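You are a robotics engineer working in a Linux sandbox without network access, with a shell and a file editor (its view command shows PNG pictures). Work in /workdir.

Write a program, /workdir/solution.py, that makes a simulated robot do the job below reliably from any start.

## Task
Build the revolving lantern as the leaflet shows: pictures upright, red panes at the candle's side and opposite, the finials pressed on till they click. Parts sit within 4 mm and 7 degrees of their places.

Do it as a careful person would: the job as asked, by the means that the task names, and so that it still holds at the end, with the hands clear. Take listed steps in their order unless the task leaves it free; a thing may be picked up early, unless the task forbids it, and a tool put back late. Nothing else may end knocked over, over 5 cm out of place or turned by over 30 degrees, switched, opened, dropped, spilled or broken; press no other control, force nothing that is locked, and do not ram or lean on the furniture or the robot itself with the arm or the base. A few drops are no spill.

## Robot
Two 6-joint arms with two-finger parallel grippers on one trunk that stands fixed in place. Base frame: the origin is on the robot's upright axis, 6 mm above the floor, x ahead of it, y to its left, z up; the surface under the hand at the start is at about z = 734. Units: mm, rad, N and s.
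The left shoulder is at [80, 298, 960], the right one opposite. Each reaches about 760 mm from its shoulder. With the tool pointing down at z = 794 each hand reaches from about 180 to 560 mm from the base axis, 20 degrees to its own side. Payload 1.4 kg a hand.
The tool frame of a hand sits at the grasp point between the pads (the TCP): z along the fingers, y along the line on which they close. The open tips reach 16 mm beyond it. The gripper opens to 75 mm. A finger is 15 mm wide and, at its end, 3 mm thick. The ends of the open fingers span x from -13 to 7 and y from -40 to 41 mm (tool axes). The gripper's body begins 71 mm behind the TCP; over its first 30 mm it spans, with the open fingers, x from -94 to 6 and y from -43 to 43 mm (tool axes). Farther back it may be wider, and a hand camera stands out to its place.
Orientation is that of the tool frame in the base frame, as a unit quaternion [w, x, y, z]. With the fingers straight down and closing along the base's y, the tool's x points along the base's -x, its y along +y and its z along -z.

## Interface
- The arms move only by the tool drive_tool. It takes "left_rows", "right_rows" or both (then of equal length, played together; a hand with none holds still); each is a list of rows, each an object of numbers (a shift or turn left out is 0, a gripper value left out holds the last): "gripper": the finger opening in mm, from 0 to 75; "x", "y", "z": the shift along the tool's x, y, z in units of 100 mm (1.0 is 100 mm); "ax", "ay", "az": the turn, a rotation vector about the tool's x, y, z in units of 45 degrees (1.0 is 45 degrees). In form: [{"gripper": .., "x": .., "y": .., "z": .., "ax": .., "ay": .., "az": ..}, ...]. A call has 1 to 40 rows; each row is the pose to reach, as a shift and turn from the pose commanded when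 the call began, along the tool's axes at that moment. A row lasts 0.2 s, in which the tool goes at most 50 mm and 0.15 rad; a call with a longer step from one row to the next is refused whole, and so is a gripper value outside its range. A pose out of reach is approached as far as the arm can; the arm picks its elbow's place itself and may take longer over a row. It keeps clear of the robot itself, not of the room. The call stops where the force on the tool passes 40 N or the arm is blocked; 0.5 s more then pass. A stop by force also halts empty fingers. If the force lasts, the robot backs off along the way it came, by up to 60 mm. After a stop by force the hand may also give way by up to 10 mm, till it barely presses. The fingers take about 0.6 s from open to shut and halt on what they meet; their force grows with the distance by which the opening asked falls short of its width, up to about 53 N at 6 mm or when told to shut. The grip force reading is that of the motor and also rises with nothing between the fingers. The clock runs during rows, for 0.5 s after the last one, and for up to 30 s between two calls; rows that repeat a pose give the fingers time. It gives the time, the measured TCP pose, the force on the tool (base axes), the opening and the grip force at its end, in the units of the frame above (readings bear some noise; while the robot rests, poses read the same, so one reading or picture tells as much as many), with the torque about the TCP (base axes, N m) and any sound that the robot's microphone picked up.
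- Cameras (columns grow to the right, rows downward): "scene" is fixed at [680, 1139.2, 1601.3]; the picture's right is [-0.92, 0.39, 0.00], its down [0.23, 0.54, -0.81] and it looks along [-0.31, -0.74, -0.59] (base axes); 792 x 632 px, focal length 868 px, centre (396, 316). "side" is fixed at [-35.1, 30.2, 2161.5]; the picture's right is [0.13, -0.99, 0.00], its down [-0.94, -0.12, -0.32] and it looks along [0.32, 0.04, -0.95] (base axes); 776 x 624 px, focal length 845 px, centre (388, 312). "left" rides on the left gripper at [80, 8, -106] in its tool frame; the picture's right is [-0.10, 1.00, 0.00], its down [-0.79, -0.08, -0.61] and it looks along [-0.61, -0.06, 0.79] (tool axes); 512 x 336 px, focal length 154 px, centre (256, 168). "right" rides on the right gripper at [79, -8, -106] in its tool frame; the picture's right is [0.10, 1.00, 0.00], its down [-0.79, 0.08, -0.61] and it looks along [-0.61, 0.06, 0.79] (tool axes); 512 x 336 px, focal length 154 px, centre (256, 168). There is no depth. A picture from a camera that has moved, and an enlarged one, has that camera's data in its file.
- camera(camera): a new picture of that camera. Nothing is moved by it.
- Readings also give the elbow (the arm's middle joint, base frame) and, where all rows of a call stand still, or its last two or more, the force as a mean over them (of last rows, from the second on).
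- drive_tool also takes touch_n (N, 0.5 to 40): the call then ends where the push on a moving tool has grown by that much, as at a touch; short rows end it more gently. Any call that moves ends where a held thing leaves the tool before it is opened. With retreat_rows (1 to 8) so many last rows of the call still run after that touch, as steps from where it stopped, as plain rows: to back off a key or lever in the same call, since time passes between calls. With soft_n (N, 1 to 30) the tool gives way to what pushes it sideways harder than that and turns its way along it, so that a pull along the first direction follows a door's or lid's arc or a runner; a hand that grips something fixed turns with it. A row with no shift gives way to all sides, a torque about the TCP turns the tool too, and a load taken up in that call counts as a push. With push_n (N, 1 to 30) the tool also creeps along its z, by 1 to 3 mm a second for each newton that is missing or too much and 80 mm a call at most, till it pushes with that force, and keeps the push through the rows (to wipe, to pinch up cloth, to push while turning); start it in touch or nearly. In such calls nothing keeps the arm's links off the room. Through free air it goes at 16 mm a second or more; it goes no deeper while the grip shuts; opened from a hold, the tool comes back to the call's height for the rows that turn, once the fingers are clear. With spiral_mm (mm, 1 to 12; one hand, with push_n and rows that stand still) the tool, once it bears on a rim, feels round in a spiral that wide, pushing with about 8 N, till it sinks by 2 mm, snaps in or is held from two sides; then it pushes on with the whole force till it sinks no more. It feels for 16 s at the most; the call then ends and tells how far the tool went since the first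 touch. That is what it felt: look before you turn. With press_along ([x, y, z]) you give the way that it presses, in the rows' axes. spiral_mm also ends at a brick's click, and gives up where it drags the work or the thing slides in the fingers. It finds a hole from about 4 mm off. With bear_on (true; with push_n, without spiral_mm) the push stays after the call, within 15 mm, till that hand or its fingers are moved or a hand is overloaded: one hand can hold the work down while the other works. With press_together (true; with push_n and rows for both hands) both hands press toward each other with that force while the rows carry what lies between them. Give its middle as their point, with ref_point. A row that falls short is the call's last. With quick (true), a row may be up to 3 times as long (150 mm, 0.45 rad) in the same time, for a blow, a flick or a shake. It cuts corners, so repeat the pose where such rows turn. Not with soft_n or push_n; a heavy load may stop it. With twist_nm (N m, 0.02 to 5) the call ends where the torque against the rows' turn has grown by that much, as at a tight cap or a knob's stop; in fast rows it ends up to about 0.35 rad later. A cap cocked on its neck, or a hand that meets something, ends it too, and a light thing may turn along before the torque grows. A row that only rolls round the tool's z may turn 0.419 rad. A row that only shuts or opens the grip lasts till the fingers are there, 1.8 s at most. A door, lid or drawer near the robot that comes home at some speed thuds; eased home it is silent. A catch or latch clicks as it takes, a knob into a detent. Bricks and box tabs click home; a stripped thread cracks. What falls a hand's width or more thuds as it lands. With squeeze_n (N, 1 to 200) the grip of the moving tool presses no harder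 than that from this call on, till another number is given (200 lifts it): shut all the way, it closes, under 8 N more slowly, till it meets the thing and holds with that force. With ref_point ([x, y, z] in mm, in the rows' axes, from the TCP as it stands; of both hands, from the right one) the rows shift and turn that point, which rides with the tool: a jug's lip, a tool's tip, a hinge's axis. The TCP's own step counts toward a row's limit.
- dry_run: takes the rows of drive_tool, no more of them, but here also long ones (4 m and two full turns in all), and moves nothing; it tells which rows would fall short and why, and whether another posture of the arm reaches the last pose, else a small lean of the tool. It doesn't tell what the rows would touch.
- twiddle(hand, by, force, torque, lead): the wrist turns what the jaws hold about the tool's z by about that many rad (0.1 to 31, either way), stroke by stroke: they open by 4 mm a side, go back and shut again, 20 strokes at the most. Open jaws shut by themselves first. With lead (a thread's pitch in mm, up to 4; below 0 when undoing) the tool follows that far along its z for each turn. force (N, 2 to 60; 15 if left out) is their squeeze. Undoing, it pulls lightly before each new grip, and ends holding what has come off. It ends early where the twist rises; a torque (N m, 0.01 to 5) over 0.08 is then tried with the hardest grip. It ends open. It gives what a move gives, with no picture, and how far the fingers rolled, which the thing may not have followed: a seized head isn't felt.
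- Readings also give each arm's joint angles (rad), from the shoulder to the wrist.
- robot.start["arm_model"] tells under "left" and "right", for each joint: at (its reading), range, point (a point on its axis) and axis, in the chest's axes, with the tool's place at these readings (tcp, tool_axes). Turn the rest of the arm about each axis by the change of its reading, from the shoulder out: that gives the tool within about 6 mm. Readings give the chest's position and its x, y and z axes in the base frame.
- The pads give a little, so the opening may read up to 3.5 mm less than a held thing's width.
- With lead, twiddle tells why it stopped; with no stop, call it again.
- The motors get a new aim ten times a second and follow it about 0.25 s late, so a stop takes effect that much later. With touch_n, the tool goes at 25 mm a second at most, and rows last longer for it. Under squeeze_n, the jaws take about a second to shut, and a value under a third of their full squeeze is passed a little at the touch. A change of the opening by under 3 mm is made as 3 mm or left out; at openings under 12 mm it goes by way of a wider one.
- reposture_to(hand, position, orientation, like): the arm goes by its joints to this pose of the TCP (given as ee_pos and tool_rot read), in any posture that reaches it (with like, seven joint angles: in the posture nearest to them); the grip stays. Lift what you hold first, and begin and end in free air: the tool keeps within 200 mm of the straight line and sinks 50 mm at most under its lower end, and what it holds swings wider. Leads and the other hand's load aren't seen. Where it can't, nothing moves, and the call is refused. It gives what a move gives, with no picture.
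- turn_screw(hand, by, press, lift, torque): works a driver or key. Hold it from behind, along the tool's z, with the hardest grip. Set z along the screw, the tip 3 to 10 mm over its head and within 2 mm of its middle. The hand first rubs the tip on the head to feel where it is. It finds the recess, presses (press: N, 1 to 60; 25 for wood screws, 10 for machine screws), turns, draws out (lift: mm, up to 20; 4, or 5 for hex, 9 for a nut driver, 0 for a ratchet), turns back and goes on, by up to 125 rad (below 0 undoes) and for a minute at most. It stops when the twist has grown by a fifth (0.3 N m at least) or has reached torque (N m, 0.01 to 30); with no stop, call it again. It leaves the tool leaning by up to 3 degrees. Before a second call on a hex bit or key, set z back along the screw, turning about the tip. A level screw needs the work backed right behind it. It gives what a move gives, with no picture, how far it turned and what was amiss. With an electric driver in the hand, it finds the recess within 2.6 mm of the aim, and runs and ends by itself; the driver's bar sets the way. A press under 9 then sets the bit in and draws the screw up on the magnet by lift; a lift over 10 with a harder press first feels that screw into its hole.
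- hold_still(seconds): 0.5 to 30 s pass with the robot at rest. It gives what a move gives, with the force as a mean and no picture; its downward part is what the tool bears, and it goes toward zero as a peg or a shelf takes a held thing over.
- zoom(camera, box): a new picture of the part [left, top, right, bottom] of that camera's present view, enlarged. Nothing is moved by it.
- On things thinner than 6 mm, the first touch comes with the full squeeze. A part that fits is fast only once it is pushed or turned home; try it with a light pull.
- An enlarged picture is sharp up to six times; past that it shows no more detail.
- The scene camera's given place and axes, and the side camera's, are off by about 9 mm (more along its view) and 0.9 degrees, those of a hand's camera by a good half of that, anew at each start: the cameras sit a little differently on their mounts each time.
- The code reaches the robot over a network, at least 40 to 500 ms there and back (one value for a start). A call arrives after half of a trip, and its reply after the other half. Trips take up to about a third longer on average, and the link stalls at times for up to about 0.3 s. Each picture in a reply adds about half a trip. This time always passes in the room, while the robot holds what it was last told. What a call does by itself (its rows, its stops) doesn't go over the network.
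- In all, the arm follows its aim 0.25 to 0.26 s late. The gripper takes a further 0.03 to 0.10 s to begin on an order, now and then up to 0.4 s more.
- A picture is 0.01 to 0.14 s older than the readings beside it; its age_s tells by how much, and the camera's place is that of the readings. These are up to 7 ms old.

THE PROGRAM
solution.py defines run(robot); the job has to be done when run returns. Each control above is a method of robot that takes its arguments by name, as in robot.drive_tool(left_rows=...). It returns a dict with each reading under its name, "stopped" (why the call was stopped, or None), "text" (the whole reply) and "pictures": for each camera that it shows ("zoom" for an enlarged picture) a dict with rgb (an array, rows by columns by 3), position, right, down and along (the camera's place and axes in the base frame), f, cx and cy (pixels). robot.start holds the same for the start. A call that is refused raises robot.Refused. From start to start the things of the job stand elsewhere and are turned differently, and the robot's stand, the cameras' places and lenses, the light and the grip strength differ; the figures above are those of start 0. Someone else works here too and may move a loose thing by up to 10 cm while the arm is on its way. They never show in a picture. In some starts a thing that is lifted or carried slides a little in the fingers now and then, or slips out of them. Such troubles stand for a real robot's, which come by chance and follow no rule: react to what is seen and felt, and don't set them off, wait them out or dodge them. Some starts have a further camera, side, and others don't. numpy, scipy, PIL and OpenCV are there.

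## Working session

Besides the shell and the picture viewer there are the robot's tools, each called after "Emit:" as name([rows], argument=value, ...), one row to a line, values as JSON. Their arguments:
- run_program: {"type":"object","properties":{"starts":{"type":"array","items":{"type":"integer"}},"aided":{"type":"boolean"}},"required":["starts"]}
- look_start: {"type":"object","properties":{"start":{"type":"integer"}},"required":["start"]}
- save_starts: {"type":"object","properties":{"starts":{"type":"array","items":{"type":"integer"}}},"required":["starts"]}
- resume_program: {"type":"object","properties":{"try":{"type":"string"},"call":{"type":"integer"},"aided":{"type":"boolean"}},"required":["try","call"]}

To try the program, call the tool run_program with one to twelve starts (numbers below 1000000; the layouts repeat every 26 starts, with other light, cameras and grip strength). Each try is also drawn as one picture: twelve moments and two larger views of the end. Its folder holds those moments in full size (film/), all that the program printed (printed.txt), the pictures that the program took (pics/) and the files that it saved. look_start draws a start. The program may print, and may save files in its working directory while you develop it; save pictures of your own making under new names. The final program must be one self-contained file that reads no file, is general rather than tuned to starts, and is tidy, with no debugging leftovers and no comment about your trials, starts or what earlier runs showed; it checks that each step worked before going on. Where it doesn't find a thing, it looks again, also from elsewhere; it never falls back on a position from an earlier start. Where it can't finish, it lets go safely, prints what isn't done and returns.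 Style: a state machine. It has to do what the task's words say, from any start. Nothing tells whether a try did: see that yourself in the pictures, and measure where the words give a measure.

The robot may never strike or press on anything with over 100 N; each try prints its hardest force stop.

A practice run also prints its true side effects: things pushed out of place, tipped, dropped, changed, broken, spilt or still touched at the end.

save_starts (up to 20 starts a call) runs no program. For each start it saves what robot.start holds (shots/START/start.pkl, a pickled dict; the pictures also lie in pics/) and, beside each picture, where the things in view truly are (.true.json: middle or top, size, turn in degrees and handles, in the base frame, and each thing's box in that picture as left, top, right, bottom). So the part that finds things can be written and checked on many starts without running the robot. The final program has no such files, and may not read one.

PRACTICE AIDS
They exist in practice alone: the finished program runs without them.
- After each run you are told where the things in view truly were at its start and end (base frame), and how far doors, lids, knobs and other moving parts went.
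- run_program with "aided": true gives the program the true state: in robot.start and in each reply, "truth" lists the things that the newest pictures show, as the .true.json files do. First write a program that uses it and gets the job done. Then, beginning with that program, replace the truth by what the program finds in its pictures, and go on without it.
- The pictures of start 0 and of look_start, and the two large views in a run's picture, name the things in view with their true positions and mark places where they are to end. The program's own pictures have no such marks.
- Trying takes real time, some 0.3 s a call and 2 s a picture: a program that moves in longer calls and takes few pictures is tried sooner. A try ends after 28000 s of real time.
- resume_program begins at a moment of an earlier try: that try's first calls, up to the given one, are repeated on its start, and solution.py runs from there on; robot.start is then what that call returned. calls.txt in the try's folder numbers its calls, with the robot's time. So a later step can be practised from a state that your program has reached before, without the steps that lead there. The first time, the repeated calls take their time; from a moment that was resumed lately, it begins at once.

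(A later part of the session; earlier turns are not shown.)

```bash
        else:
            raise Trouble(f"the {part.name} does not get over {seat.name}")
        failures = 0
        while rims:
            aside = 0.5 * np.sqrt(max(failures - 2, 0)) * np.array([np.cos(2.4 * failures), np.sin(2.4 * failures)])
            bias += 0.4 * stroke(rims[0], 6, aside) * [1, 1, 0, 1, 1, 1]
            beside, height = seen(0.08)
            if height < rims[0] - 2.5 and beside < 7:
                rims.pop(0)
            elif (failures := failures + 1) > 12:
                raise Trouble(f"the {part.name} does not go into {seat.name}")
        arm.line(tool(seat.spare - 1.5), 5)
        for force in (8, 16, 26, None) if seat.rims and not seat.unsnapped else ():
            if seen(0.15)[1] < seat.spare + 1.8:
                break
            if force is None:
                raise Trouble(f"the {part.name} sticks in {seat.name}")
            arm.press(force)

    def release(self, arm, carrier, world, lift):
        """Lets go of the held thing, which is expected to settle at that pose, and rises clear of it."""
        thing = arm.held
        arm.relax()
        arm.grip(arm.opening + 15)
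        arm.held = None
        thing.put(carrier, world, np.zeros(6))
        self.scene.unsettle(thing, 0.3)
        arm.line(shift(z=lift) @ arm.tool(), 7)

    def leave(self, plan):
        """Lets go of a part in its seat and checks that it sits there. A snap fit held from above is pressed home first."""
        arm, part, seat = plan.arm, plan.thing, plan.seat
        pressed = seat.unsnapped and arm.tool()[2, 2] < -0.83
        for force in (14, 22, 29, 35) if pressed else ():
            if not arm.clicked():
                arm.press(force)
        seat.unsnapped &= not arm.clicked()
        self.release(arm, seat.on, shift(z=2 * seat.unsnapped) @ plan.goal(), 36)
        if not self.watch(plan):
            part.lost = True
            raise Trouble(f"the {part.name} did not stay at {seat.name}")
        if seat.on is self.scene.base and seat.rims and not seat.holds(part):
            raise Trouble(f"the {part.name} does not sit right at {seat.name}")
        seat.part = part
        if pressed and seat.unsnapped:
            raise Trouble(f"the finial on {seat.name} does not click")

    def press_home(self, seat):
        """Takes a finial that rests on its peg from above, and presses it home."""
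        plan = self.planner.transfer(seat.part, Seat(seat.name, seat.on, seat.part.world, turned(1)))
        if plan is None:
            raise Trouble(f"no hand reaches the finial on {seat.name}")
        self.grasp(plan)
        self.leave(dataclasses.replace(plan, seat=seat))

    def set_down(self, plan):
        """Puts the held thing down without looking."""
        arm = plan.arm
        self.travel(arm, arm.solve(shift(z=plan.seat.depth + HOVER) @ plan.goal() @ plan.grip))
        arm.line(plan.goal() @ plan.grip, 5)
        self.release(arm, plan.seat.on, plan.goal(), 36)

    # ------------------------------------------------------------ sliding things over the table

    def drag(self, plan, way):
        """Hooks a thing that is too far to take, and draws it nearer by the vector way."""
        arm, thing = plan.arm, plan.thing
        self.approach(plan)
        arm.line(shift(*way) @ arm.tool(), 6)
        arm.relax()
        arm.line(shift(*-4 * unit(way)) @ arm.tool() @ shift(z=-45), 8)
        thing.put(self.scene.table, shift(*0.6 * way) @ thing.world(), NUDGED)
        if not self.scene.identify(arm.camera, thing, thing.world() @ turn("z", [0, -0.25, 0.25])):
            raise Trouble(f"the {thing.name} is not where it was drawn to")

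    def slide(self, plan, way):
        """Grips a thing and slides it over the table, through the poses of a straight way."""
        arm, thing, table = plan.arm, plan.thing, self.scene.table
        self.make_room(arm, arm.solve(way @ plan.grip))
        self.grasp(plan)
        aim = way[-1] @ inv(thing.value)
        try:
            arm.line(aim, 8)
            arm.line(shift(*0.8 * (aim - arm.tool())[:2, 3]) @ aim, 5)
        finally:
            there = inv(table.world()) @ thing.world()
            self.release(arm, table, table.world() @ shift(*there[:2, 3]) @ turn("z", yaw_of(there)), plan.how.lift)
        self.scene.unsettle(thing)
        self.relocate(arm.camera, thing)
E
python3 - <<'E'
import sys; sys.path+=['/workdir/tmp']
from ed import *
sub('30_arm.py','''    def grip(self, opening):''','''    def clicked(self):
        return "snap" in self.heard or "click" in self.heard

    def grip(self, opening):''')
sub('60_plan.py','''    turn: np.ndarray = None
''','''    turn: np.ndarray = None

    def goal(self):
        return self.seat.where() @ self.turn

    def cameras(self):
        return [self.arm.other.camera, self.arm.camera] if self.seat.rims else [self.arm.camera]
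''')
sub('60_plan.py','''    def holds(self, part):''','''    def actual(self):
        return self.part.world() if self.part else self.where()

    def holds(self, part):''')
J='80_job.py'
block(J,'        self.candle = seat(','    def seats(self)','''        self.candle = seat("the candle's well", 24, self.on_base, *WELL, 5, rims=(15,), spare=4)
        self.spindle = seat("the centre hole", 24, self.on_base, 0, 0, 6, rims=(14,))
        self.wheel = seat("the spindle", 24, self.on_part, self.spindle, 62, rims=(75, 41), tip=34)
        self.posts = [seat(f"socket {k + 1}", 4, self.on_base, *CORNERS[k], 6, rims=(14,)) for k in range(4)]
        self.panes = [seat(f"side {k + 1}", 2, self.between_posts, k, rims=(147, 124)) for k in range(4)]
        self.frame = seat("the pegs", 4, self.on_pegs, rims=(23,))
        self.finials = [seat(f"peg {k + 1}", 24, self.on_part, self.posts[k], 149, rims=(12,), unsnapped=True)
                        for k in range(4)]

''')
block(J,'    def on_part(self','        tops, up = ','''    @staticmethod
    def on_part(seat, height):
        return seat.actual() @ shift(z=height)

    def between_posts(self, k):
        posts = np.array([self.posts[(k + i) % 4].actual() for i in (0, 1)])
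''')
sub(J,'apply(seat.part.value, 160 * UP)','apply(inv(self.base.world()) @ seat.actual(), 160 * UP)')
block(J,'class State(','    def plan_slide','''class State(enum.Enum):
    SURVEY = enum.auto()
    DECIDE = enum.auto()
    SEARCH = enum.auto()
    CALIBRATE = enum.auto()
    CHOOSE_SITE = enum.auto()
    CLEAR_SITE = enum.auto()
    PLACE_BASE = enum.auto()
    FIT_CANDLE = enum.auto()
    FIT_SPINDLE = enum.auto()
    FIT_WHEEL = enum.auto()
    FIT_POST = enum.auto()
    SORT_PANES = enum.auto()
    FIT_PANE = enum.auto()
    PULL_RACK = enum.auto()
    RETURN_RACK = enum.auto()
    FIT_FRAME = enum.auto()
    FIT_FINIAL = enum.auto()
    PRESS_FINIAL = enum.auto()
    PICK = enum.auto()
    CARRY = enum.auto()
    INSERT = enum.auto()
    LET_GO = enum.auto()
    INSPECT = enum.auto()
    RECOVER = enum.auto()
    FINISH = enum.auto()
    DONE = enum.auto()


class Job:
    """The state machine. Each state is the method of its name, which returns the next state.

    DECIDE chooses the first of the leaflet's steps that isn't done. That step's state plans one transfer,
    which PICK, CARRY, INSERT and LET_GO carry out. Trouble in any state leads to RECOVER.
    """

    def __init__(self, robot):
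        self.robot, self.scene = robot, Scene(robot)
        self.worker = Worker(self.scene)
        self.planner, self.lantern = self.worker.planner, Lantern(self.scene.base)
        self.state = State.SURVEY
        self.plan = self.origin = None      # the transfer in hand, and the seat that its thing came from
        self.deliveries = 0                 # how often that transfer's seat has been tried
        self.troubles = 0                   # since the last thing that worked
        self.visits = collections.Counter()
        self.shifts = collections.Counter()
        self.uncalibrated = list(self.scene.arms)
        self.site = self.table_top = self.rack_home = self.red_panes = None
        self.rack_returned = self.inspected = False

    def run(self):
        while self.state is not State.DONE:
            self.step()

    def step(self):
        state = self.state
        self.visits[state] += 1
        self.planner.daring = ramp(self.troubles, 1, 4)
        try:
            self.state = getattr(self, state.name.lower())()
        except (Trouble, self.robot.Refused) as trouble:
            print(f"{state.name}: {trouble}")
            self.troubles += 1
            self.state = State.RECOVER if self.troubles < 9 else State.FINISH

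    def progress(self):
        self.troubles, self.inspected = 0, False
        return State.DECIDE

    def decide(self):
        lantern = self.lantern
        if self.visits[State.DECIDE] > 160:
            return State.FINISH
        if self.plan and self.plan.arm.held:
            return State.CARRY
        if self.uncalibrated and not self.scene.base.lost:
            return State.CALIBRATE
        if self.missing():
            return State.SEARCH
        if self.site is None:
            return State.CHOOSE_SITE
        if any(seat.part and seat.unsnapped for seat in lantern.finials):
            return State.PRESS_FINIAL
        if all(seat.part for seat in lantern.panes) and self.rack_is_away():
            if self.troubles < 3 or all(seat.part for seat in lantern.finials):
                return State.RETURN_RACK
        for seats, state in (([self.site], State.CLEAR_SITE), ([lantern.candle], State.FIT_CANDLE),
                             ([lantern.spindle], State.FIT_SPINDLE), ([lantern.wheel], State.FIT_WHEEL),
                             (lantern.posts, State.FIT_POST), (lantern.panes, State.FIT_PANE),
                             ([lantern.frame], State.FIT_FRAME), (lantern.finials, State.FIT_FINIAL)):
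            if not all(seat.part for seat in seats):
                return state
        return State.FINISH if self.inspected else State.INSPECT

    # ------------------------------------------------------------ finding things

    def lost(self):
        return [thing for thing in self.scene.things if thing.lost and thing.rests is not None]

    def missing(self):
        """The lost things that the job can't do without."""
        scene = self.scene
        racks = [rack for rack in (scene.post_rack, scene.pane_rack) if len(scene.family(rack)) == 1]
        return [thing for thing in self.lost() if thing not in (scene.leaflet, *racks)]

    def nearest_arm(self, place):
        """The arm nearest to a place, of those whose hand is empty."""
        return min(self.scene.arms, key=lambda arm: (bool(arm.held), norm(arm.linkage.root - place)))

    def search_with(self, camera):
        view = camera.take()
        self.scene.balance(view)
        for thing in self.lost():
            self.scene.find(view, thing)

    def survey(self):
        for arm in self.scene.arms:
            arm.anchor(self.robot.start)
        self.worker.park(*self.scene.arms)
        for camera in self.scene.fixed:
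            self.search_with(camera)
        return State.DECIDE

    def calibrate(self):
        """Views of the base from several postures tell how an arm differs from its readings."""
        scene = self.scene
        arm, good = min(self.uncalibrated, key=lambda a: norm(a.linkage.root - scene.base.middle())), 0
        for number in range(9):
            self.worker.face(arm, [scene.base], roll=0.3 + 0.35 * min(number, 4), margin=50)
            if good == 0:
                scene.check_table()
            good += scene.look([arm.camera], [scene.base]) == [True]
            if number == 0:
                scene.balance(arm.camera.take())
                scene.look_at_fingers(arm)
            if good == 5:
                self.uncalibrated.remove(arm)
                self.worker.park(arm)
                return self.progress()
        scene.base.lost = True
        raise Trouble(f"the {arm.side} camera does not find the base")

    def trace(self, thing, carrier, world):
        """Looks whether a lost thing is at a pose in a rack or in the lantern."""
        if thing.lost and carrier is not self.scene.table and not carrier.lost:
            arm = self.nearest_arm(world[:3, 3])
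            thing.parent, thing.value = carrier, inv(carrier.world()) @ world
            self.worker.face(arm, [thing])
            if not self.scene.seek([arm.camera.take_of(thing.corners(), 30)], thing, carrier, [world]):
                thing.forget()

    def search(self):
        """Looks for lost things where they were handled, with the fixed cameras, and with the hands' from place to place."""
        scene, plan = self.scene, self.plan
        if plan:
            self.trace(plan.thing, self.origin.on, self.origin.goals()[0])
            self.trace(plan.thing, plan.seat.on, plan.goal())
        for camera in scene.fixed:
            if self.missing():
                self.worker.park(*scene.arms)
                self.search_with(camera)
        for x, y in zip(*grid([350, 520], [0, -220, 220, -420, 420])):
            if self.missing():
                spots = around(80) + [x, y, scene.table_z() + 10]
                arm = self.nearest_arm(spots[0])
                with contextlib.suppress(NoWay):
                    self.worker.park(arm.other)
                    self.worker.travel(arm, self.planner.viewpoint(arm, spots, distance=350, margin=60), 75)
                    self.search_with(arm.camera)
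        if self.missing() and not (plan and plan.arm.held):
            raise Trouble("not found: " + ", ".join(thing.name for thing in self.missing()))
        return State.DECIDE if self.inspected else State.INSPECT

    def inspect(self):
        """Looks the lantern over. A seat is open again if its part is amiss in three views."""
        scene, plan, seats = self.scene, self.plan, self.lantern.seats()
        if plan and plan.seat in seats and plan.thing.rides_on(scene.base):
            plan.seat.part = plan.thing
        doubtful, found = [seat for seat in seats if seat.part and not scene.base.lost], {}
        for arm in itertools.islice(itertools.cycle([arm for arm in scene.arms if not arm.held]), 3):
            parts = [seat.part for seat in doubtful if seat.part.rides_on(scene.base)]
            if parts:
                self.worker.face(arm, parts, margin=40)
                verdicts = scene.look([arm.camera], [scene.base, *parts])[1:]
                found.update((part, verdict) for part, verdict in zip(parts, verdicts) if verdict is not None)
            doubtful = [seat for seat in doubtful if not (found.get(seat.part, seat.part in parts) and seat.holds(seat.part))]
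        for seat in doubtful:
            seat.part.lost |= not found.get(seat.part, True)
            seat.part, seat.unsnapped = None, seat in self.lantern.finials
        self.inspected = True
        return State.DECIDE

    # ------------------------------------------------------------ one transfer

    def undertake(self, plan):
        self.plan, self.deliveries = plan, 0
        thing, scene = plan.thing, self.scene
        rims = {scene.post_rack: (14,), scene.pane_rack: (23,)}.get(thing.parent, ())
        self.origin = Seat("the place it came from", thing.parent, thing.parent.world, thing.value[None], rims=rims)
        return State.PICK

    def pick(self):
        self.scene.check_table()
        self.worker.pick(self.plan)
        return State.CARRY

    def carry(self):
        """Takes the held thing to its seat. If it doesn't get in there, it is put back to be taken anew."""
        arm, thing = self.plan.arm, self.plan.thing
        plan = self.planner.onward(arm, self.plan.seat) if self.deliveries < 3 else None
        if plan is None:
            plan = self.planner.onward(arm, self.origin)
        if plan is None and thing.name != "pane":
            plan = self.planner.onward(arm, self.free_spots(thing))
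        if plan is None:
            raise Trouble(f"the {thing.name} can't be put anywhere as it is held")
        self.plan, self.deliveries = plan, self.deliveries + 1
        self.worker.carry(plan)
        return State.INSERT

    def insert(self):
        self.worker.insert(self.plan)
        return State.LET_GO

    def let_go(self):
        self.shifts[self.plan.thing] += 1
        self.worker.leave(self.plan)
        return self.progress()

    # ------------------------------------------------------------ making room

    def loose(self):
        scene = self.scene
        fixtures = scene.base, scene.leaflet, scene.post_rack, scene.pane_rack
        return [thing for thing in scene.known() if thing.parent is scene.table and thing not in fixtures]

    def inside_table(self, places):
        """How far places are within the outline of all that first stood on the table."""
        return -(places[..., :2] @ self.table_top[:, :2].T + self.table_top[:, 2]).max(-1)

    def free_spots(self, thing, zone=None):
        """A seat on the table: places outside a zone of balls where a thing is in nobody's way."""
        scene, here = self.scene, inv(self.scene.table.world()) @ thing.world()
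        here = thing.rests[np.argmax(thing.rests[:, 2, 2] * here[2, 2] + np.sin(tilt_of(thing.rests)) * np.sin(tilt_of(here)))]
        if tilt_of(here) > 0.8:
            here = here @ turn("z", np.arctan2(here[2, 1], here[2, 0]) - np.arctan2(*thing.world()[2, 1::-1]))
        x, y = grid(np.arange(220, 600, 12), np.arange(-560, 600, 12))
        middle = apply(here, thing.shape.middle)
        radius = norm((apply(here, thing.shape.corners) - middle)[:, :2]).max()
        balls = np.c_[x, y, 0 * x + scene.table_z(), 0 * x + radius][:, None]
        with supposed([scene.outline], there=thing is not scene.base):
            room = self.planner.gap(balls, [thing])
        if zone is not None:
            room = np.minimum(room, (cdist(balls[:, 0, :2], zone[:, :2]) - zone[:, 3]).min(1) - radius)
        inside = self.inside_table(balls[:, 0]) - 0.4 * radius
        costs = 4 * ramp(room + radius / 4, 60, 20) + 2 * ramp(inside, 25, 0) + norm(balls[:, 0, :3] - thing.middle()) / 400
        left, best = np.flatnonzero((room + radius / 4 > 22) & (inside > 0)), []
        while len(left) and len(best) < 40:
            best.append(left[costs[left].argmin()])
            left = left[np.hypot(x[left] - x[best[-1]], y[left] - y[best[-1]]) > 40]
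        spot, angle = grid(np.array(best, int), ALL_WAYS[::2])
        turns = shift(x[spot], y[spot]) @ turn("z", angle) @ shift(*-middle[:2]) @ here
        return Seat("a free spot", scene.table, scene.table.world, turns, costs[spot])

    def lay_down(self, thing, zone=None, seat=None, most=np.inf):
        """A plan to move a thing to a free spot from which it gets to its seat at less than some cost."""
        spots, outline = self.free_spots(thing, zone), self.scene.outline
        place = {"finial": (56, 56, 155), "top frame": (0, 0, 145), "vane wheel": (0, 0, 110)}.get(thing.name, (0, 0, 25))
        seat = seat or Seat("its seat", outline, outline.world, shift(*place) @ turned(24), rims=(23,))
        with supposed([outline], there=thing.name == "finial"):
            onward = self.planner.prospects(thing, spots.goals(), seat)
        spots.costs = spots.costs + np.where(onward < most, 2 * onward, np.inf if zone is None else 50)
        return self.planner.transfer(thing, spots)

    def set_aside(self, zone, margin):
        """A plan to move one loose thing away from a zone of balls, if there is any."""
        things = [thing for thing in self.loose() if thing.gap(zone) < margin]
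        plan = first(self.lay_down(thing, zone) for thing in things)
        if things and plan is None:
            raise Trouble(f"the {things[0].name} can't be moved out of the way")
        return plan

    def draw_nearer(self, thing):
        """Hooks the base or the pane rack and draws it a little toward an arm, or first clears its way."""
        arm, how = self.nearest_arm(thing.middle()), hooking(thing)
        costs = self.planner.grip_costs(arm, thing, how)
        way = 60 * unit((arm.linkage.root - thing.middle()) * [1, 1, 0])
        if not np.isfinite(costs.min()) or self.shifts[thing] > 4:
            raise Trouble(f"the {thing.name} is out of reach")
        if clearing := self.set_aside(moved(shift(*0.7 * way) @ thing.world(), thing.shape.balls), 5):
            return self.undertake(clearing)
        self.shifts[thing] += 1
        self.scene.check_table()
        self.worker.drag(Transfer(costs.min(), arm, thing, how, how.grips[costs.argmin()]), way)
        return self.progress()

    def choose_site(self):
        """Finds a place for the base that both arms reach, clear of the racks."""
        scene = self.scene
        on_table = [thing for thing in scene.known() if thing.parent is scene.table]
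        self.table_top = ConvexHull(np.vstack([thing.corners()[:, :2] for thing in on_table])).equations
        x, y = grid(np.arange(320, 470, 10), np.arange(-60, 120, 10))
        sites = shift(x, y)
        balls = moved(scene.table.world() @ sites, scene.base.shape.balls)
        room = self.planner.gap(balls, [scene.base, *self.loose()])
        costs = ((x - 365) / 60) ** 2 + (y / 70) ** 2 + 12 * ramp(room, 70, 10) ** 2
        costs += 0.5 * sum(thing.gap(balls) < 22 for thing in self.loose())
        best = costs.argmin()
        angle, quarter = grid([0, -0.1, 0.1], SQUARE_WAYS)
        self.site = Seat("the site", scene.table, scene.table.world, sites[best] @ turn("z", angle + quarter), 10 * np.abs(angle))
        scene.outline.parent, scene.outline.value = scene.table, sites[best]
        return State.CLEAR_SITE

    def clear_site(self):
        """Moves what lies on the site, and finials that the lantern would keep the hands from."""
        scene = self.scene

        def blocked(finial):
            with supposed([scene.outline], there=True), supposed([scene.base, scene.spindle, *scene.posts], there=False):
                return all(self.planner.grip_costs(arm, finial, handling(finial)).min() > EASY - 1 for arm in scene.arms)

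        plan = self.set_aside(moved(scene.outline.world(), scene.base.shape.balls), 18) or first(
            self.lay_down(finial, most=EASY - 1) for finial in scene.finials if self.shifts[finial] < 2 and blocked(finial))
        return self.undertake(plan) if plan else State.PLACE_BASE

    def place_base(self):
        plan = self.planner.transfer(self.scene.base, self.site)
        return self.undertake(plan) if plan else self.draw_nearer(self.scene.base)

    # ------------------------------------------------------------ the leaflet's steps

    def unused(self, things):
        return [thing for thing in things if all(seat.part is not thing for seat in self.lantern.seats())]

    def handiest(self, choices):
        """Of (things, seat) pairs, the first easy transfer, or else the cheapest one."""
        plans = []
        for things, seat in choices:
            plans.append(cheapest(self.planner.transfer(thing, seat) for thing in things))
            if plans[-1] and plans[-1].cost < EASY:
                return plans[-1]
        return cheapest(plans)

    def fit(self, things, *seats):
        """Plans to bring one of the things to one of the seats, or first to a handier place on the table."""
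        things = self.unused(things)
        plan = self.handiest((things, seat) for seat in seats)
        loose = [thing for thing in things if thing.parent is not self.scene.post_rack and self.shifts[thing] < 4]
        if plan is None or plan.cost > EASY:
            plan = first(self.lay_down(thing, seat=seats[0], most=EASY - 1) for thing in loose) or plan
        plan = plan or first(self.lay_down(thing, seat=seats[0]) for thing in loose)
        if plan is None:
            for thing in loose:
                thing.lost |= thing.parent is self.scene.table
            raise Trouble(f"no {things[0].name} can be brought to {seats[0].name}")
        return self.undertake(plan)

    def open_seats(self, seats, supply):
        """The seats without a part, those first that are farthest from the arm beside the supply."""
        root = self.nearest_arm(supply.middle()).linkage.root
        return sorted((seat for seat in seats if not seat.part), key=lambda seat: -norm(seat.where()[:3, 3] - root))

    def fit_candle(self):
        return self.fit([self.scene.candle], self.lantern.candle)

    def fit_spindle(self):
        return self.fit([self.scene.spindle], self.lantern.spindle)

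    def fit_wheel(self):
        return self.fit([self.scene.wheel], self.lantern.wheel)

    def fit_post(self):
        return self.fit(self.scene.posts, *self.open_seats(self.lantern.posts, self.scene.post_rack))

    def sort_panes(self):
        """Looks at the panes in their rack till two of them are clearly the red ones."""
        scene, arm = self.scene, self.nearest_arm(self.scene.pane_rack.middle())
        samples = [[0.5] * 3 for _ in scene.panes]
        for _ in range(5):
            spots = np.vstack([apply(pane.world(), PANE_GROUND[::4]) for pane in scene.panes])
            self.worker.travel(arm, self.planner.viewpoint(arm, spots, scene.panes, margin=45), 75)
            if not scene.identify(arm.camera, scene.pane_rack, scene.pane_rack.world() @ shift(y=[0, -12, 12])):
                raise Trouble("the pane rack is not where it was")
            view = arm.camera.take_of(spots, 40)
            for pane, sample in zip(scene.panes, samples):
                if scene.observe([view], pane):
                    sample += list(scene.redness(view, pane))
            redness = np.array([np.mean(sample) for sample in samples])
            if np.diff(np.sort(redness))[1] > 0.4:
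                self.red_panes = [scene.panes[k] for k in np.argsort(redness)[2:]]
                return self.progress()
        raise Trouble("the panes' colours are not clear")

    def panes_for(self, seat):
        red = seat in self.lantern.panes[::2]
        return [pane for pane in self.unused(self.scene.panes) if (pane in self.red_panes) == red]

    def fit_pane(self):
        if self.red_panes is None:
            return State.SORT_PANES
        plan = self.handiest((self.panes_for(seat), seat) for seat in self.open_seats(self.lantern.panes, self.scene.pane_rack))
        if plan and (plan.cost < EASY or self.troubles or self.rack_is_away()):
            return self.undertake(plan)
        return State.PULL_RACK

    def fit_frame(self):
        return self.fit([self.scene.frame], self.lantern.frame)

    def fit_finial(self):
        seats = sorted((seat for seat in self.lantern.finials if not seat.part), key=lambda seat: -seat.where()[0, 3])
        return self.fit(self.scene.finials, *seats)

    def press_finial(self):
        """A finial that lay on its side needs a new grip to be pressed home."""
        self.worker.press_home(next(seat for seat in self.lantern.finials if seat.part and seat.unsnapped))
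        return self.progress()

    # ------------------------------------------------------------ a pane rack that stands too far away

    def rack_is_away(self):
        off = np.zeros(6) if self.rack_home is None else to_step(inv(self.rack_home) @ self.scene.pane_rack.value)
        mm, rad = (42, 0.44) if self.rack_returned else (20, 0.25)
        return norm(off[:2]) > mm or abs(off[5]) > rad

''')
sub(J,'self.planner.gap(zones, scene.family(rack) + self.loose(), table=1000)','self.planner.gap(zones, scene.family(rack) + self.loose())')
block(J,'    def slide_rack','    def pull_rack','''    def slide_rack(self, plan, home):
        """Slides the pane rack, or first clears its way."""
        way = between(plan.thing.world(), plan.goal(), np.linspace(0, 1, 12))
        hand = self.planner.all_balls(plan.arm, plan.arm.solve(way @ plan.grip)).reshape(-1, 4)
        hand = hand[hand[:, 2] - hand[:, 3] < self.scene.table_z() + 30]
        if clearing := self.set_aside(np.vstack([moved(way[1:], RACK_RIM).reshape(-1, 4), hand]), 6):
            return self.undertake(clearing)
        self.scene.check_table()
        self.worker.slide(plan, way)
        self.rack_returned = home
        return self.progress()

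''')
sub(J,'self.nearest_arm(rack).linkage','self.nearest_arm(rack.middle()).linkage')
block(J,'''        if plan is None:
            self.draw_nearer(rack)''','def run(robot)','''        return self.slide_rack(plan, home=False) if plan else self.draw_nearer(rack)

    def return_rack(self):
        """Slides the rack back to where it stood, or as near to that as the arm reaches."""
        way, far, angle = grid(ALL_WAYS[::3], [4, 18, 32], [0, -0.17, 0.17, -0.34, 0.34])
        plan = self.plan_slide(self.rack_home @ shift(far * np.cos(way), far * np.sin(way)) @ turn("z", angle),
                               (far / 18) ** 2 + (angle / 0.2) ** 2)
        if plan is None:
            raise Trouble("the pane rack can't be slid back")
        return self.slide_rack(plan, home=True)

    # ------------------------------------------------------------ trouble, and the end

    def recover(self):
        """Finds out what the hands still hold and lifts them clear."""
        self.inspected = False
        for arm in self.scene.arms:
            self.worker.back_off(arm)
        return State.SEARCH

    def finish(self):
        """Sets down what a hand still holds, takes the hands away and tells what isn't done."""
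        for arm in self.scene.arms:
            with contextlib.suppress(Trouble, self.robot.Refused):
                self.worker.back_off(arm)
                if plan := arm.held and first(self.planner.onward(arm, seat) for seat in (self.origin, self.free_spots(arm.held))):
                    self.worker.set_down(plan)
                self.worker.park(arm)
        for seat in self.lantern.seats():
            if not seat.part:
                print(f"Not done: no part sits at {seat.name}.")
            elif seat.unsnapped:
                print(f"Not done: the finial on {seat.name} has not clicked.")
        if self.rack_is_away():
            print("Not done: the pane rack is not back in its place.")
        return State.DONE


''')
sub('10_geometry.py','import contextlib\n','import collections\nimport contextlib\n')
sub('10_geometry.py','''    """A step did not work."""
''','''    """A step did not work."""


class NoWay(Trouble):
    """An arm can't get to where it is wanted."""
''')
sub('60_plan.py','raise Trouble(f"the {arm.side} arm has no','raise NoWay(f"the {arm.side} arm has no')
sub('60_plan.py','raise Trouble(f"the {arm.side} camera has no','raise NoWay(f"the {arm.side} camera has no')
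sub('70_work.py','        except Trouble:\n            if not arm.other','        except NoWay:\n            if not arm.other')
sub('60_plan.py','''def cheapest(transfers):''','''def first(transfers):
    return next(filter(None, transfers), None)


def cheapest(transfers):''')
sub('60_plan.py','''        for first in range(0, len(order), 60):
            batch = order[first:first + 60]''','''        for begin in range(0, len(order), 60):
            batch = order[begin:begin + 60]''')
sub('30_arm.py','''        for first in range(0, len(targets), 40):
            part = targets[first:first + 40]''','''        for begin in range(0, len(targets), 40):
            part = targets[begin:begin + 40]''')
sub('55_scene.py','''def turned(count, span=2 * PI, first=0.0):
    return turn("z", first + np.arange''','''def turned(count, span=2 * PI, begin=0.0):
    return turn("z", begin + np.arange''')
# ---- dev
V='90_dev.py'
block(V,'def flush():','class Proxy','''def flush():
    for r in D.recs: store('%04d.pkl' % r['n'], pickle.dumps(r))
    D.recs = []; D.rec = None
''')
sub(V,"rec = None; text = ''","rec = None; text = ''; recs = []; truth = []")
sub(V,'''            flush(); r = v(**kw)''','''            if k not in ('zoom', 'camera') or len(D.recs) > 20: flush()
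            r = v(**kw)''')
sub(V,"truth=r.get('truth'))\n","truth=r.get('truth')); D.recs.append(D.rec)\n")
sub(V,"if not l.startswith(('left', 'right', 'time_s', 'chest'))]","if not l.startswith(('left_', 'right_', 'time_s', 'chest', 'stopped', 'left joints', 'right joints'))]")
block(V,"@hook(Scene, 'match')","def lean(","""@hook(Camera, 'take')
def _(old, cam, *a):
    view = old(cam, *a); view.rec = D.rec; return view
@hook(Scene, 'match')
def _(old, S, view, node, group=None, bodies=None):
    m = old(S, view, node, group, bodies); name = getattr(node, 'name', 'fingers'); R = view.rec
    m.e = e = dict(name=name, i=S.belief.nodes.index(node), sup=m.support, sur=m.surprise, count=m.count, exp=m.expected, pose=m.pose, cov=m.cov, ok=False, n=len(m.bodies))
    if 'snap' not in R: R['snap'] = snap(S); R['white'] = view.camera.white
    if m.count >= 12: R['m'].append(e)
    return m
@hook(Scene, 'accept')
def _(old, S, m, node, *a):
    m.e['ok'] = True; old(S, m, node, *a)
def brief(R=None):
    out = {}; M = (R or D.rec)['m']
    for e in M:
        if e['i'] not in out or (e['ok'], e['sup']) > (out[e['i']]['ok'], out[e['i']]['sup']): out[e['i']] = e
    return ' '.join('%s%s:%.0f/%.0f/%.1f%s' % ('' if e['ok'] else '!', e['name'].split()[-1][:4], e['sup'] * 100, e['sur'], norm(e['pose'][:3, 3] - e['exp'][:3, 3]), '*' * (sum(x['i'] == e['i'] for x in M) > 1)) for e in out.values() if e['count'] >= 20)
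@hook(Scene, 'look')
def _(old, S, cams, *a, **k):
    r = old(S, cams, *a, **k)
    for R in D.recs[-len(cams):]: log('  look', R['n'], R['cam'][0], brief(R))
    return r
@hook(Scene, 'seek')
def _(old, S, views, t, *a):
    r = old(S, views, t, *a); log('  SEEK', r, [brief(v.rec) for v in views], t.middle()); return r
@hook(Scene, 'identify')
def _(old, S, cam, t, *a, **k):
    r = old(S, cam, t, *a, **k); log('  identify', cam.name, brief(), t.middle()); return r
@hook(Scene, 'look_at_fingers')
def _(old, S, arm):
    old(S, arm); log('  fingers', arm.side, brief(), f6(to_step(inv(arm.told_mount) @ arm.camera.value)))
""")
sub(V,"np.arccos(-T[2, 2]) *","np.arccos(min(1, -T[2, 2])) *")
sub(V,'''def _(old, W, arm, seat, spin):
    part = arm.held;''','''def _(old, W, plan):
    arm, seat, spin = plan.arm, plan.seat, plan.turn
    part = arm.held;''')
sub(V,'return old(W, arm, seat, spin)','return old(W, plan)')
sub(V,"    if not OFFLINE:\n","    if not OFFLINE and job.state.name in ('DECIDE', 'CARRY', 'INSERT', 'RECOVER'):\n")
sub(V,"    log('== %s t=%.0f cpu=%.0f'","    if job.state.name not in ('DECIDE', 'PICK', 'INSERT', 'LET_GO'): log('== %s t=%.0f cpu=%.0f'")
sub(V,"def run(robot):\n    D.robot = robot\n","""_print = print
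def print(*a, **k):
    s = str(a[0])
    if k or not s.startswith('Not done: no part') and s != D.text or not D.text.startswith(s[:10]): _print(*a, **k)
    if not k: D.text = s
def run(robot):
    D.robot = robot
""")
T='/workdir/tmp/sim.py'
sub(T,'Scene.observe=lambda *a:True','Scene.observe=Scene.seek=Arm.anchor=lambda *a:True')
sub(T,"arm.heard+='click'","arm.heard+='click'*bool(np.any(k.get('push',0)))")
sub(T,'D.steps>70','D.steps>330')
E
export OMP_NUM_THREADS=1; (python3 tmp/sim.py 2 2>&1 | tail -5 & python3 tmp/sim.py 20 2>&1 | tail -5; wait)
```

```text
2 t=999 cpu=31 fiL4 fiR6 fiL3 paL3 toL50 RACKL1 RACKL0 toL0 fiR1 fiR0 fiL1 fiL0 fiL1 fiL0 fiR4 fiR1 fiL0  
20 t=982 cpu=40 fiR2 fiR3 fiL4 HOL2 RACKL3 RACKL1 toL0 fiR1 fiR0 fiL1 fiL0 fiL1 fiL0 fiR4 fiR1 fiR0  
```

```bash
cd /workdir && ls -la src tmp | head -120 && wc -l src/*.py
```

```text
src:
total 172
drwxr-xr-x 2 agent agent  4096 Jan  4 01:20 .
drwxr-xr-x 8 agent agent  4096 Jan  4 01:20 ..
-rw-r--r-- 1 agent agent  3608 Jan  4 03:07 10_geometry.py
-rw-r--r-- 1 agent agent  2568 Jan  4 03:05 20_belief.py
-rw-r--r-- 1 agent agent 16457 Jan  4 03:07 30_arm.py
-rw-r--r-- 1 agent agent  5316 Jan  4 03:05 40_shape.py
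-rw-r--r-- 1 agent agent  5698 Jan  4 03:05 45_parts.py
-rw-r--r-- 1 agent agent 12532 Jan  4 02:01 50_view.py
-rw-r--r-- 1 agent agent 16716 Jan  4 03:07 55_scene.py
-rw-r--r-- 1 agent agent 16750 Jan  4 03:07 60_plan.py
-rw-r--r-- 1 agent agent 13709 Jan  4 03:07 70_work.py
-rw-r--r-- 1 agent agent 27675 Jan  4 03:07 80_job.py
-rw-r--r-- 1 agent agent  7440 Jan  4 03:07 90_dev.py
-rw-r--r-- 1 agent agent  2663 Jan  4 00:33 kin.py
-rw-r--r-- 1 agent agent  5728 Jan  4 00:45 vis0.py

tmp:
total 31220
drwxr-xr-x 4 agent agent     4096 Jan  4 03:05 .
drwxr-xr-x 8 agent agent     4096 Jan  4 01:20 ..
-rw-r--r-- 1 agent agent   674786 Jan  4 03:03 a.png
-rw-r--r-- 1 agent agent  2896672 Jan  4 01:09 b.png
-rw-r--r-- 1 agent agent     2105 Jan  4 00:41 c1.py
-rw-r--r-- 1 agent agent     2398 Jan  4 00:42 c2.py
-rw-r--r-- 1 agent agent     1720 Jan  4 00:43 c3.py
-rw-r--r-- 1 agent agent     2809 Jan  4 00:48 c4.py
-rw-r--r-- 1 agent agent     1162 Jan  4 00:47 c5.py
-rw-r--r-- 1 agent agent      736 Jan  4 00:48 c6.py
-rw-r--r-- 1 agent agent 12874066 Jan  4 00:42 cal.pkl
-rw-r--r-- 1 agent agent 12892323 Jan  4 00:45 cal2.pkl
drwxr-xr-x 2 agent agent    20480 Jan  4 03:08 ck
-rw-r--r-- 1 agent agent     2644 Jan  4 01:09 d1.py
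-rw-r--r-- 1 agent agent      202 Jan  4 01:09 d2.py
-rw-r--r-- 1 agent agent     2440 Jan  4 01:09 d3.py
-rw-r--r-- 1 agent agent     1174 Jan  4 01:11 d4.py
-rw-r--r-- 1 agent agent     1058 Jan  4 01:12 d5.py
-rw-r--r-- 1 agent agent     4184 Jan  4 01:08 dim.py
-rw-r--r-- 1 agent agent     1335 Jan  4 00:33 e1.py
-rw-r--r-- 1 agent agent     2153 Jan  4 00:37 e2.py
-rw-r--r-- 1 agent agent     3645 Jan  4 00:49 e3.py
-rw-r--r-- 1 agent agent     4121 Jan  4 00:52 e4.py
-rw-r--r-- 1 agent agent     1090 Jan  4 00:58 e5.py
-rw-r--r-- 1 agent agent      939 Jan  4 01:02 e6.py
-rw-r--r-- 1 agent agent      964 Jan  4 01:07 e7.py
-rw-r--r-- 1 agent agent      418 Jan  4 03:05 ed.py
-rw-r--r-- 1 agent agent    21636 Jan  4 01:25 extra.pkl
-rw-r--r-- 1 agent agent      613 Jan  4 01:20 extra.py
-rw-r--r-- 1 agent agent      531 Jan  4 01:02 f1.py
-rw-r--r-- 1 agent agent      245 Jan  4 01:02 f2.py
-rw-r--r-- 1 agent agent      558 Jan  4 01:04 f3.py
-rwxr-xr-x 1 agent agent      394 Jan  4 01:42 ins.sh
-rw-r--r-- 1 agent agent     1623 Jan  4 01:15 lib.py
-rw-r--r-- 1 agent agent   707356 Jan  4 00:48 lin.pkl
-rw-r--r-- 1 agent agent      626 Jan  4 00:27 mont.py
-rw-r--r-- 1 agent agent     1129 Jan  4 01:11 mounts.pkl
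-rw-r--r-- 1 agent agent      484 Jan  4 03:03 moved.py
-rw-r--r-- 1 agent agent      791 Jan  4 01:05 o1.py
-rw-r--r-- 1 agent agent     1262 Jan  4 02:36 o1.txt
-rw-r--r-- 1 agent agent      548 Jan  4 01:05 o2.py
-rw-r--r-- 1 agent agent     1324 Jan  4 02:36 o2.txt
-rw-r--r-- 1 agent agent      762 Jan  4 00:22 ov.py
-rwxr-xr-x 1 agent agent      259 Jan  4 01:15 par.sh
-rw-r--r-- 1 agent agent      980 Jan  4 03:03 rec.py
-rw-r--r-- 1 agent agent   348035 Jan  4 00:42 rect14.png
-rw-r--r-- 1 agent agent   335003 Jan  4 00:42 rect20.png
-rw-r--r-- 1 agent agent   320489 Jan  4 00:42 rect5.png
-rw-r--r-- 1 agent agent     1314 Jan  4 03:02 show.py
-rw-r--r-- 1 agent agent     3140 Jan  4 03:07 sim.py
-rw-r--r-- 1 agent agent    22437 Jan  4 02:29 sim0.txt
-rw-r--r-- 1 agent agent    23211 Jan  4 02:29 sim1.txt
-rw-r--r-- 1 agent agent    21683 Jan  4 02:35 sim10.txt
-rw-r--r-- 1 agent agent    22552 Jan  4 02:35 sim11.txt
-rw-r--r-- 1 agent agent    19981 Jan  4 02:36 sim12.txt
-rw-r--r-- 1 agent agent    21740 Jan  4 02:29 sim13.txt
-rw-r--r-- 1 agent agent    22497 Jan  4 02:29 sim14.txt
-rw-r--r-- 1 agent agent    21710 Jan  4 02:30 sim15.txt
-rw-r--r-- 1 agent agent    19979 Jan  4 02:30 sim16.txt
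-rw-r--r-- 1 agent agent    25221 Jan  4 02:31 sim17.txt
-rw-r--r-- 1 agent agent    20466 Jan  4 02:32 sim18.txt
-rw-r--r-- 1 agent agent    23287 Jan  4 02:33 sim19.txt
-rw-r--r-- 1 agent agent    24956 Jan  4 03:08 sim2.txt
-rw-r--r-- 1 agent agent    24396 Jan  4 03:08 sim20.txt
-rw-r--r-- 1 agent agent    21581 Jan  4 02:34 sim21.txt
-rw-r--r-- 1 agent agent    21232 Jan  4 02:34 sim22.txt
-rw-r--r-- 1 agent agent    21718 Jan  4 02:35 sim23.txt
-rw-r--r-- 1 agent agent    22153 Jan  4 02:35 sim24.txt
-rw-r--r-- 1 agent agent    23974 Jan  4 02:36 sim25.txt
-rw-r--r-- 1 agent agent    23273 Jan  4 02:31 sim3.txt
-rw-r--r-- 1 agent agent    21622 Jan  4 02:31 sim4.txt
-rw-r--r-- 1 agent agent    24723 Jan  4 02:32 sim5.txt
-rw-r--r-- 1 agent agent    23183 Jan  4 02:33 sim6.txt
-rw-r--r-- 1 agent agent    22784 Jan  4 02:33 sim7.txt
-rw-r--r-- 1 agent agent    22436 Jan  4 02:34 sim8.txt
-rw-r--r-- 1 agent agent    23004 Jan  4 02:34 sim9.txt
-rw-r--r-- 1 agent agent     2586 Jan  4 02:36 simall.txt
drwxr-xr-x 2 agent agent     4096 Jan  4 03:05 src_v1
-rw-r--r-- 1 agent agent     1220 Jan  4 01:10 t1.py
-rw-r--r-- 1 agent agent     1454 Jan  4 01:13 t2.py
-rw-r--r-- 1 agent agent     1451 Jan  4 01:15 t3.py
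-rw-r--r-- 1 agent agent     1100 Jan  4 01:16 t4.py
-rw-r--r-- 1 agent agent      574 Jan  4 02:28 t5.py
-rw-r--r-- 1 agent agent      984 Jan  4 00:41 v1.py
-rw-r--r-- 1 agent agent      974 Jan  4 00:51 v2.py
-rw-r--r-- 1 agent agent      761 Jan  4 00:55 v3.py
-rw-r--r-- 1 agent agent     1711 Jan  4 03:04 x1.py
-rw-r--r-- 1 agent agent     1828 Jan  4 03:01 x2.py
   129 src/10_geometry.py
    69 src/20_belief.py
   327 src/30_arm.py
   127 src/40_shape.py
   136 src/45_parts.py
   231 src/50_view.py
   310 src/55_scene.py
   332 src/60_plan.py
   283 src/70_work.py
   551 src/80_job.py
   137 src/90_dev.py
    59 src/kin.py
   108 src/vis0.py
  2799 total
```

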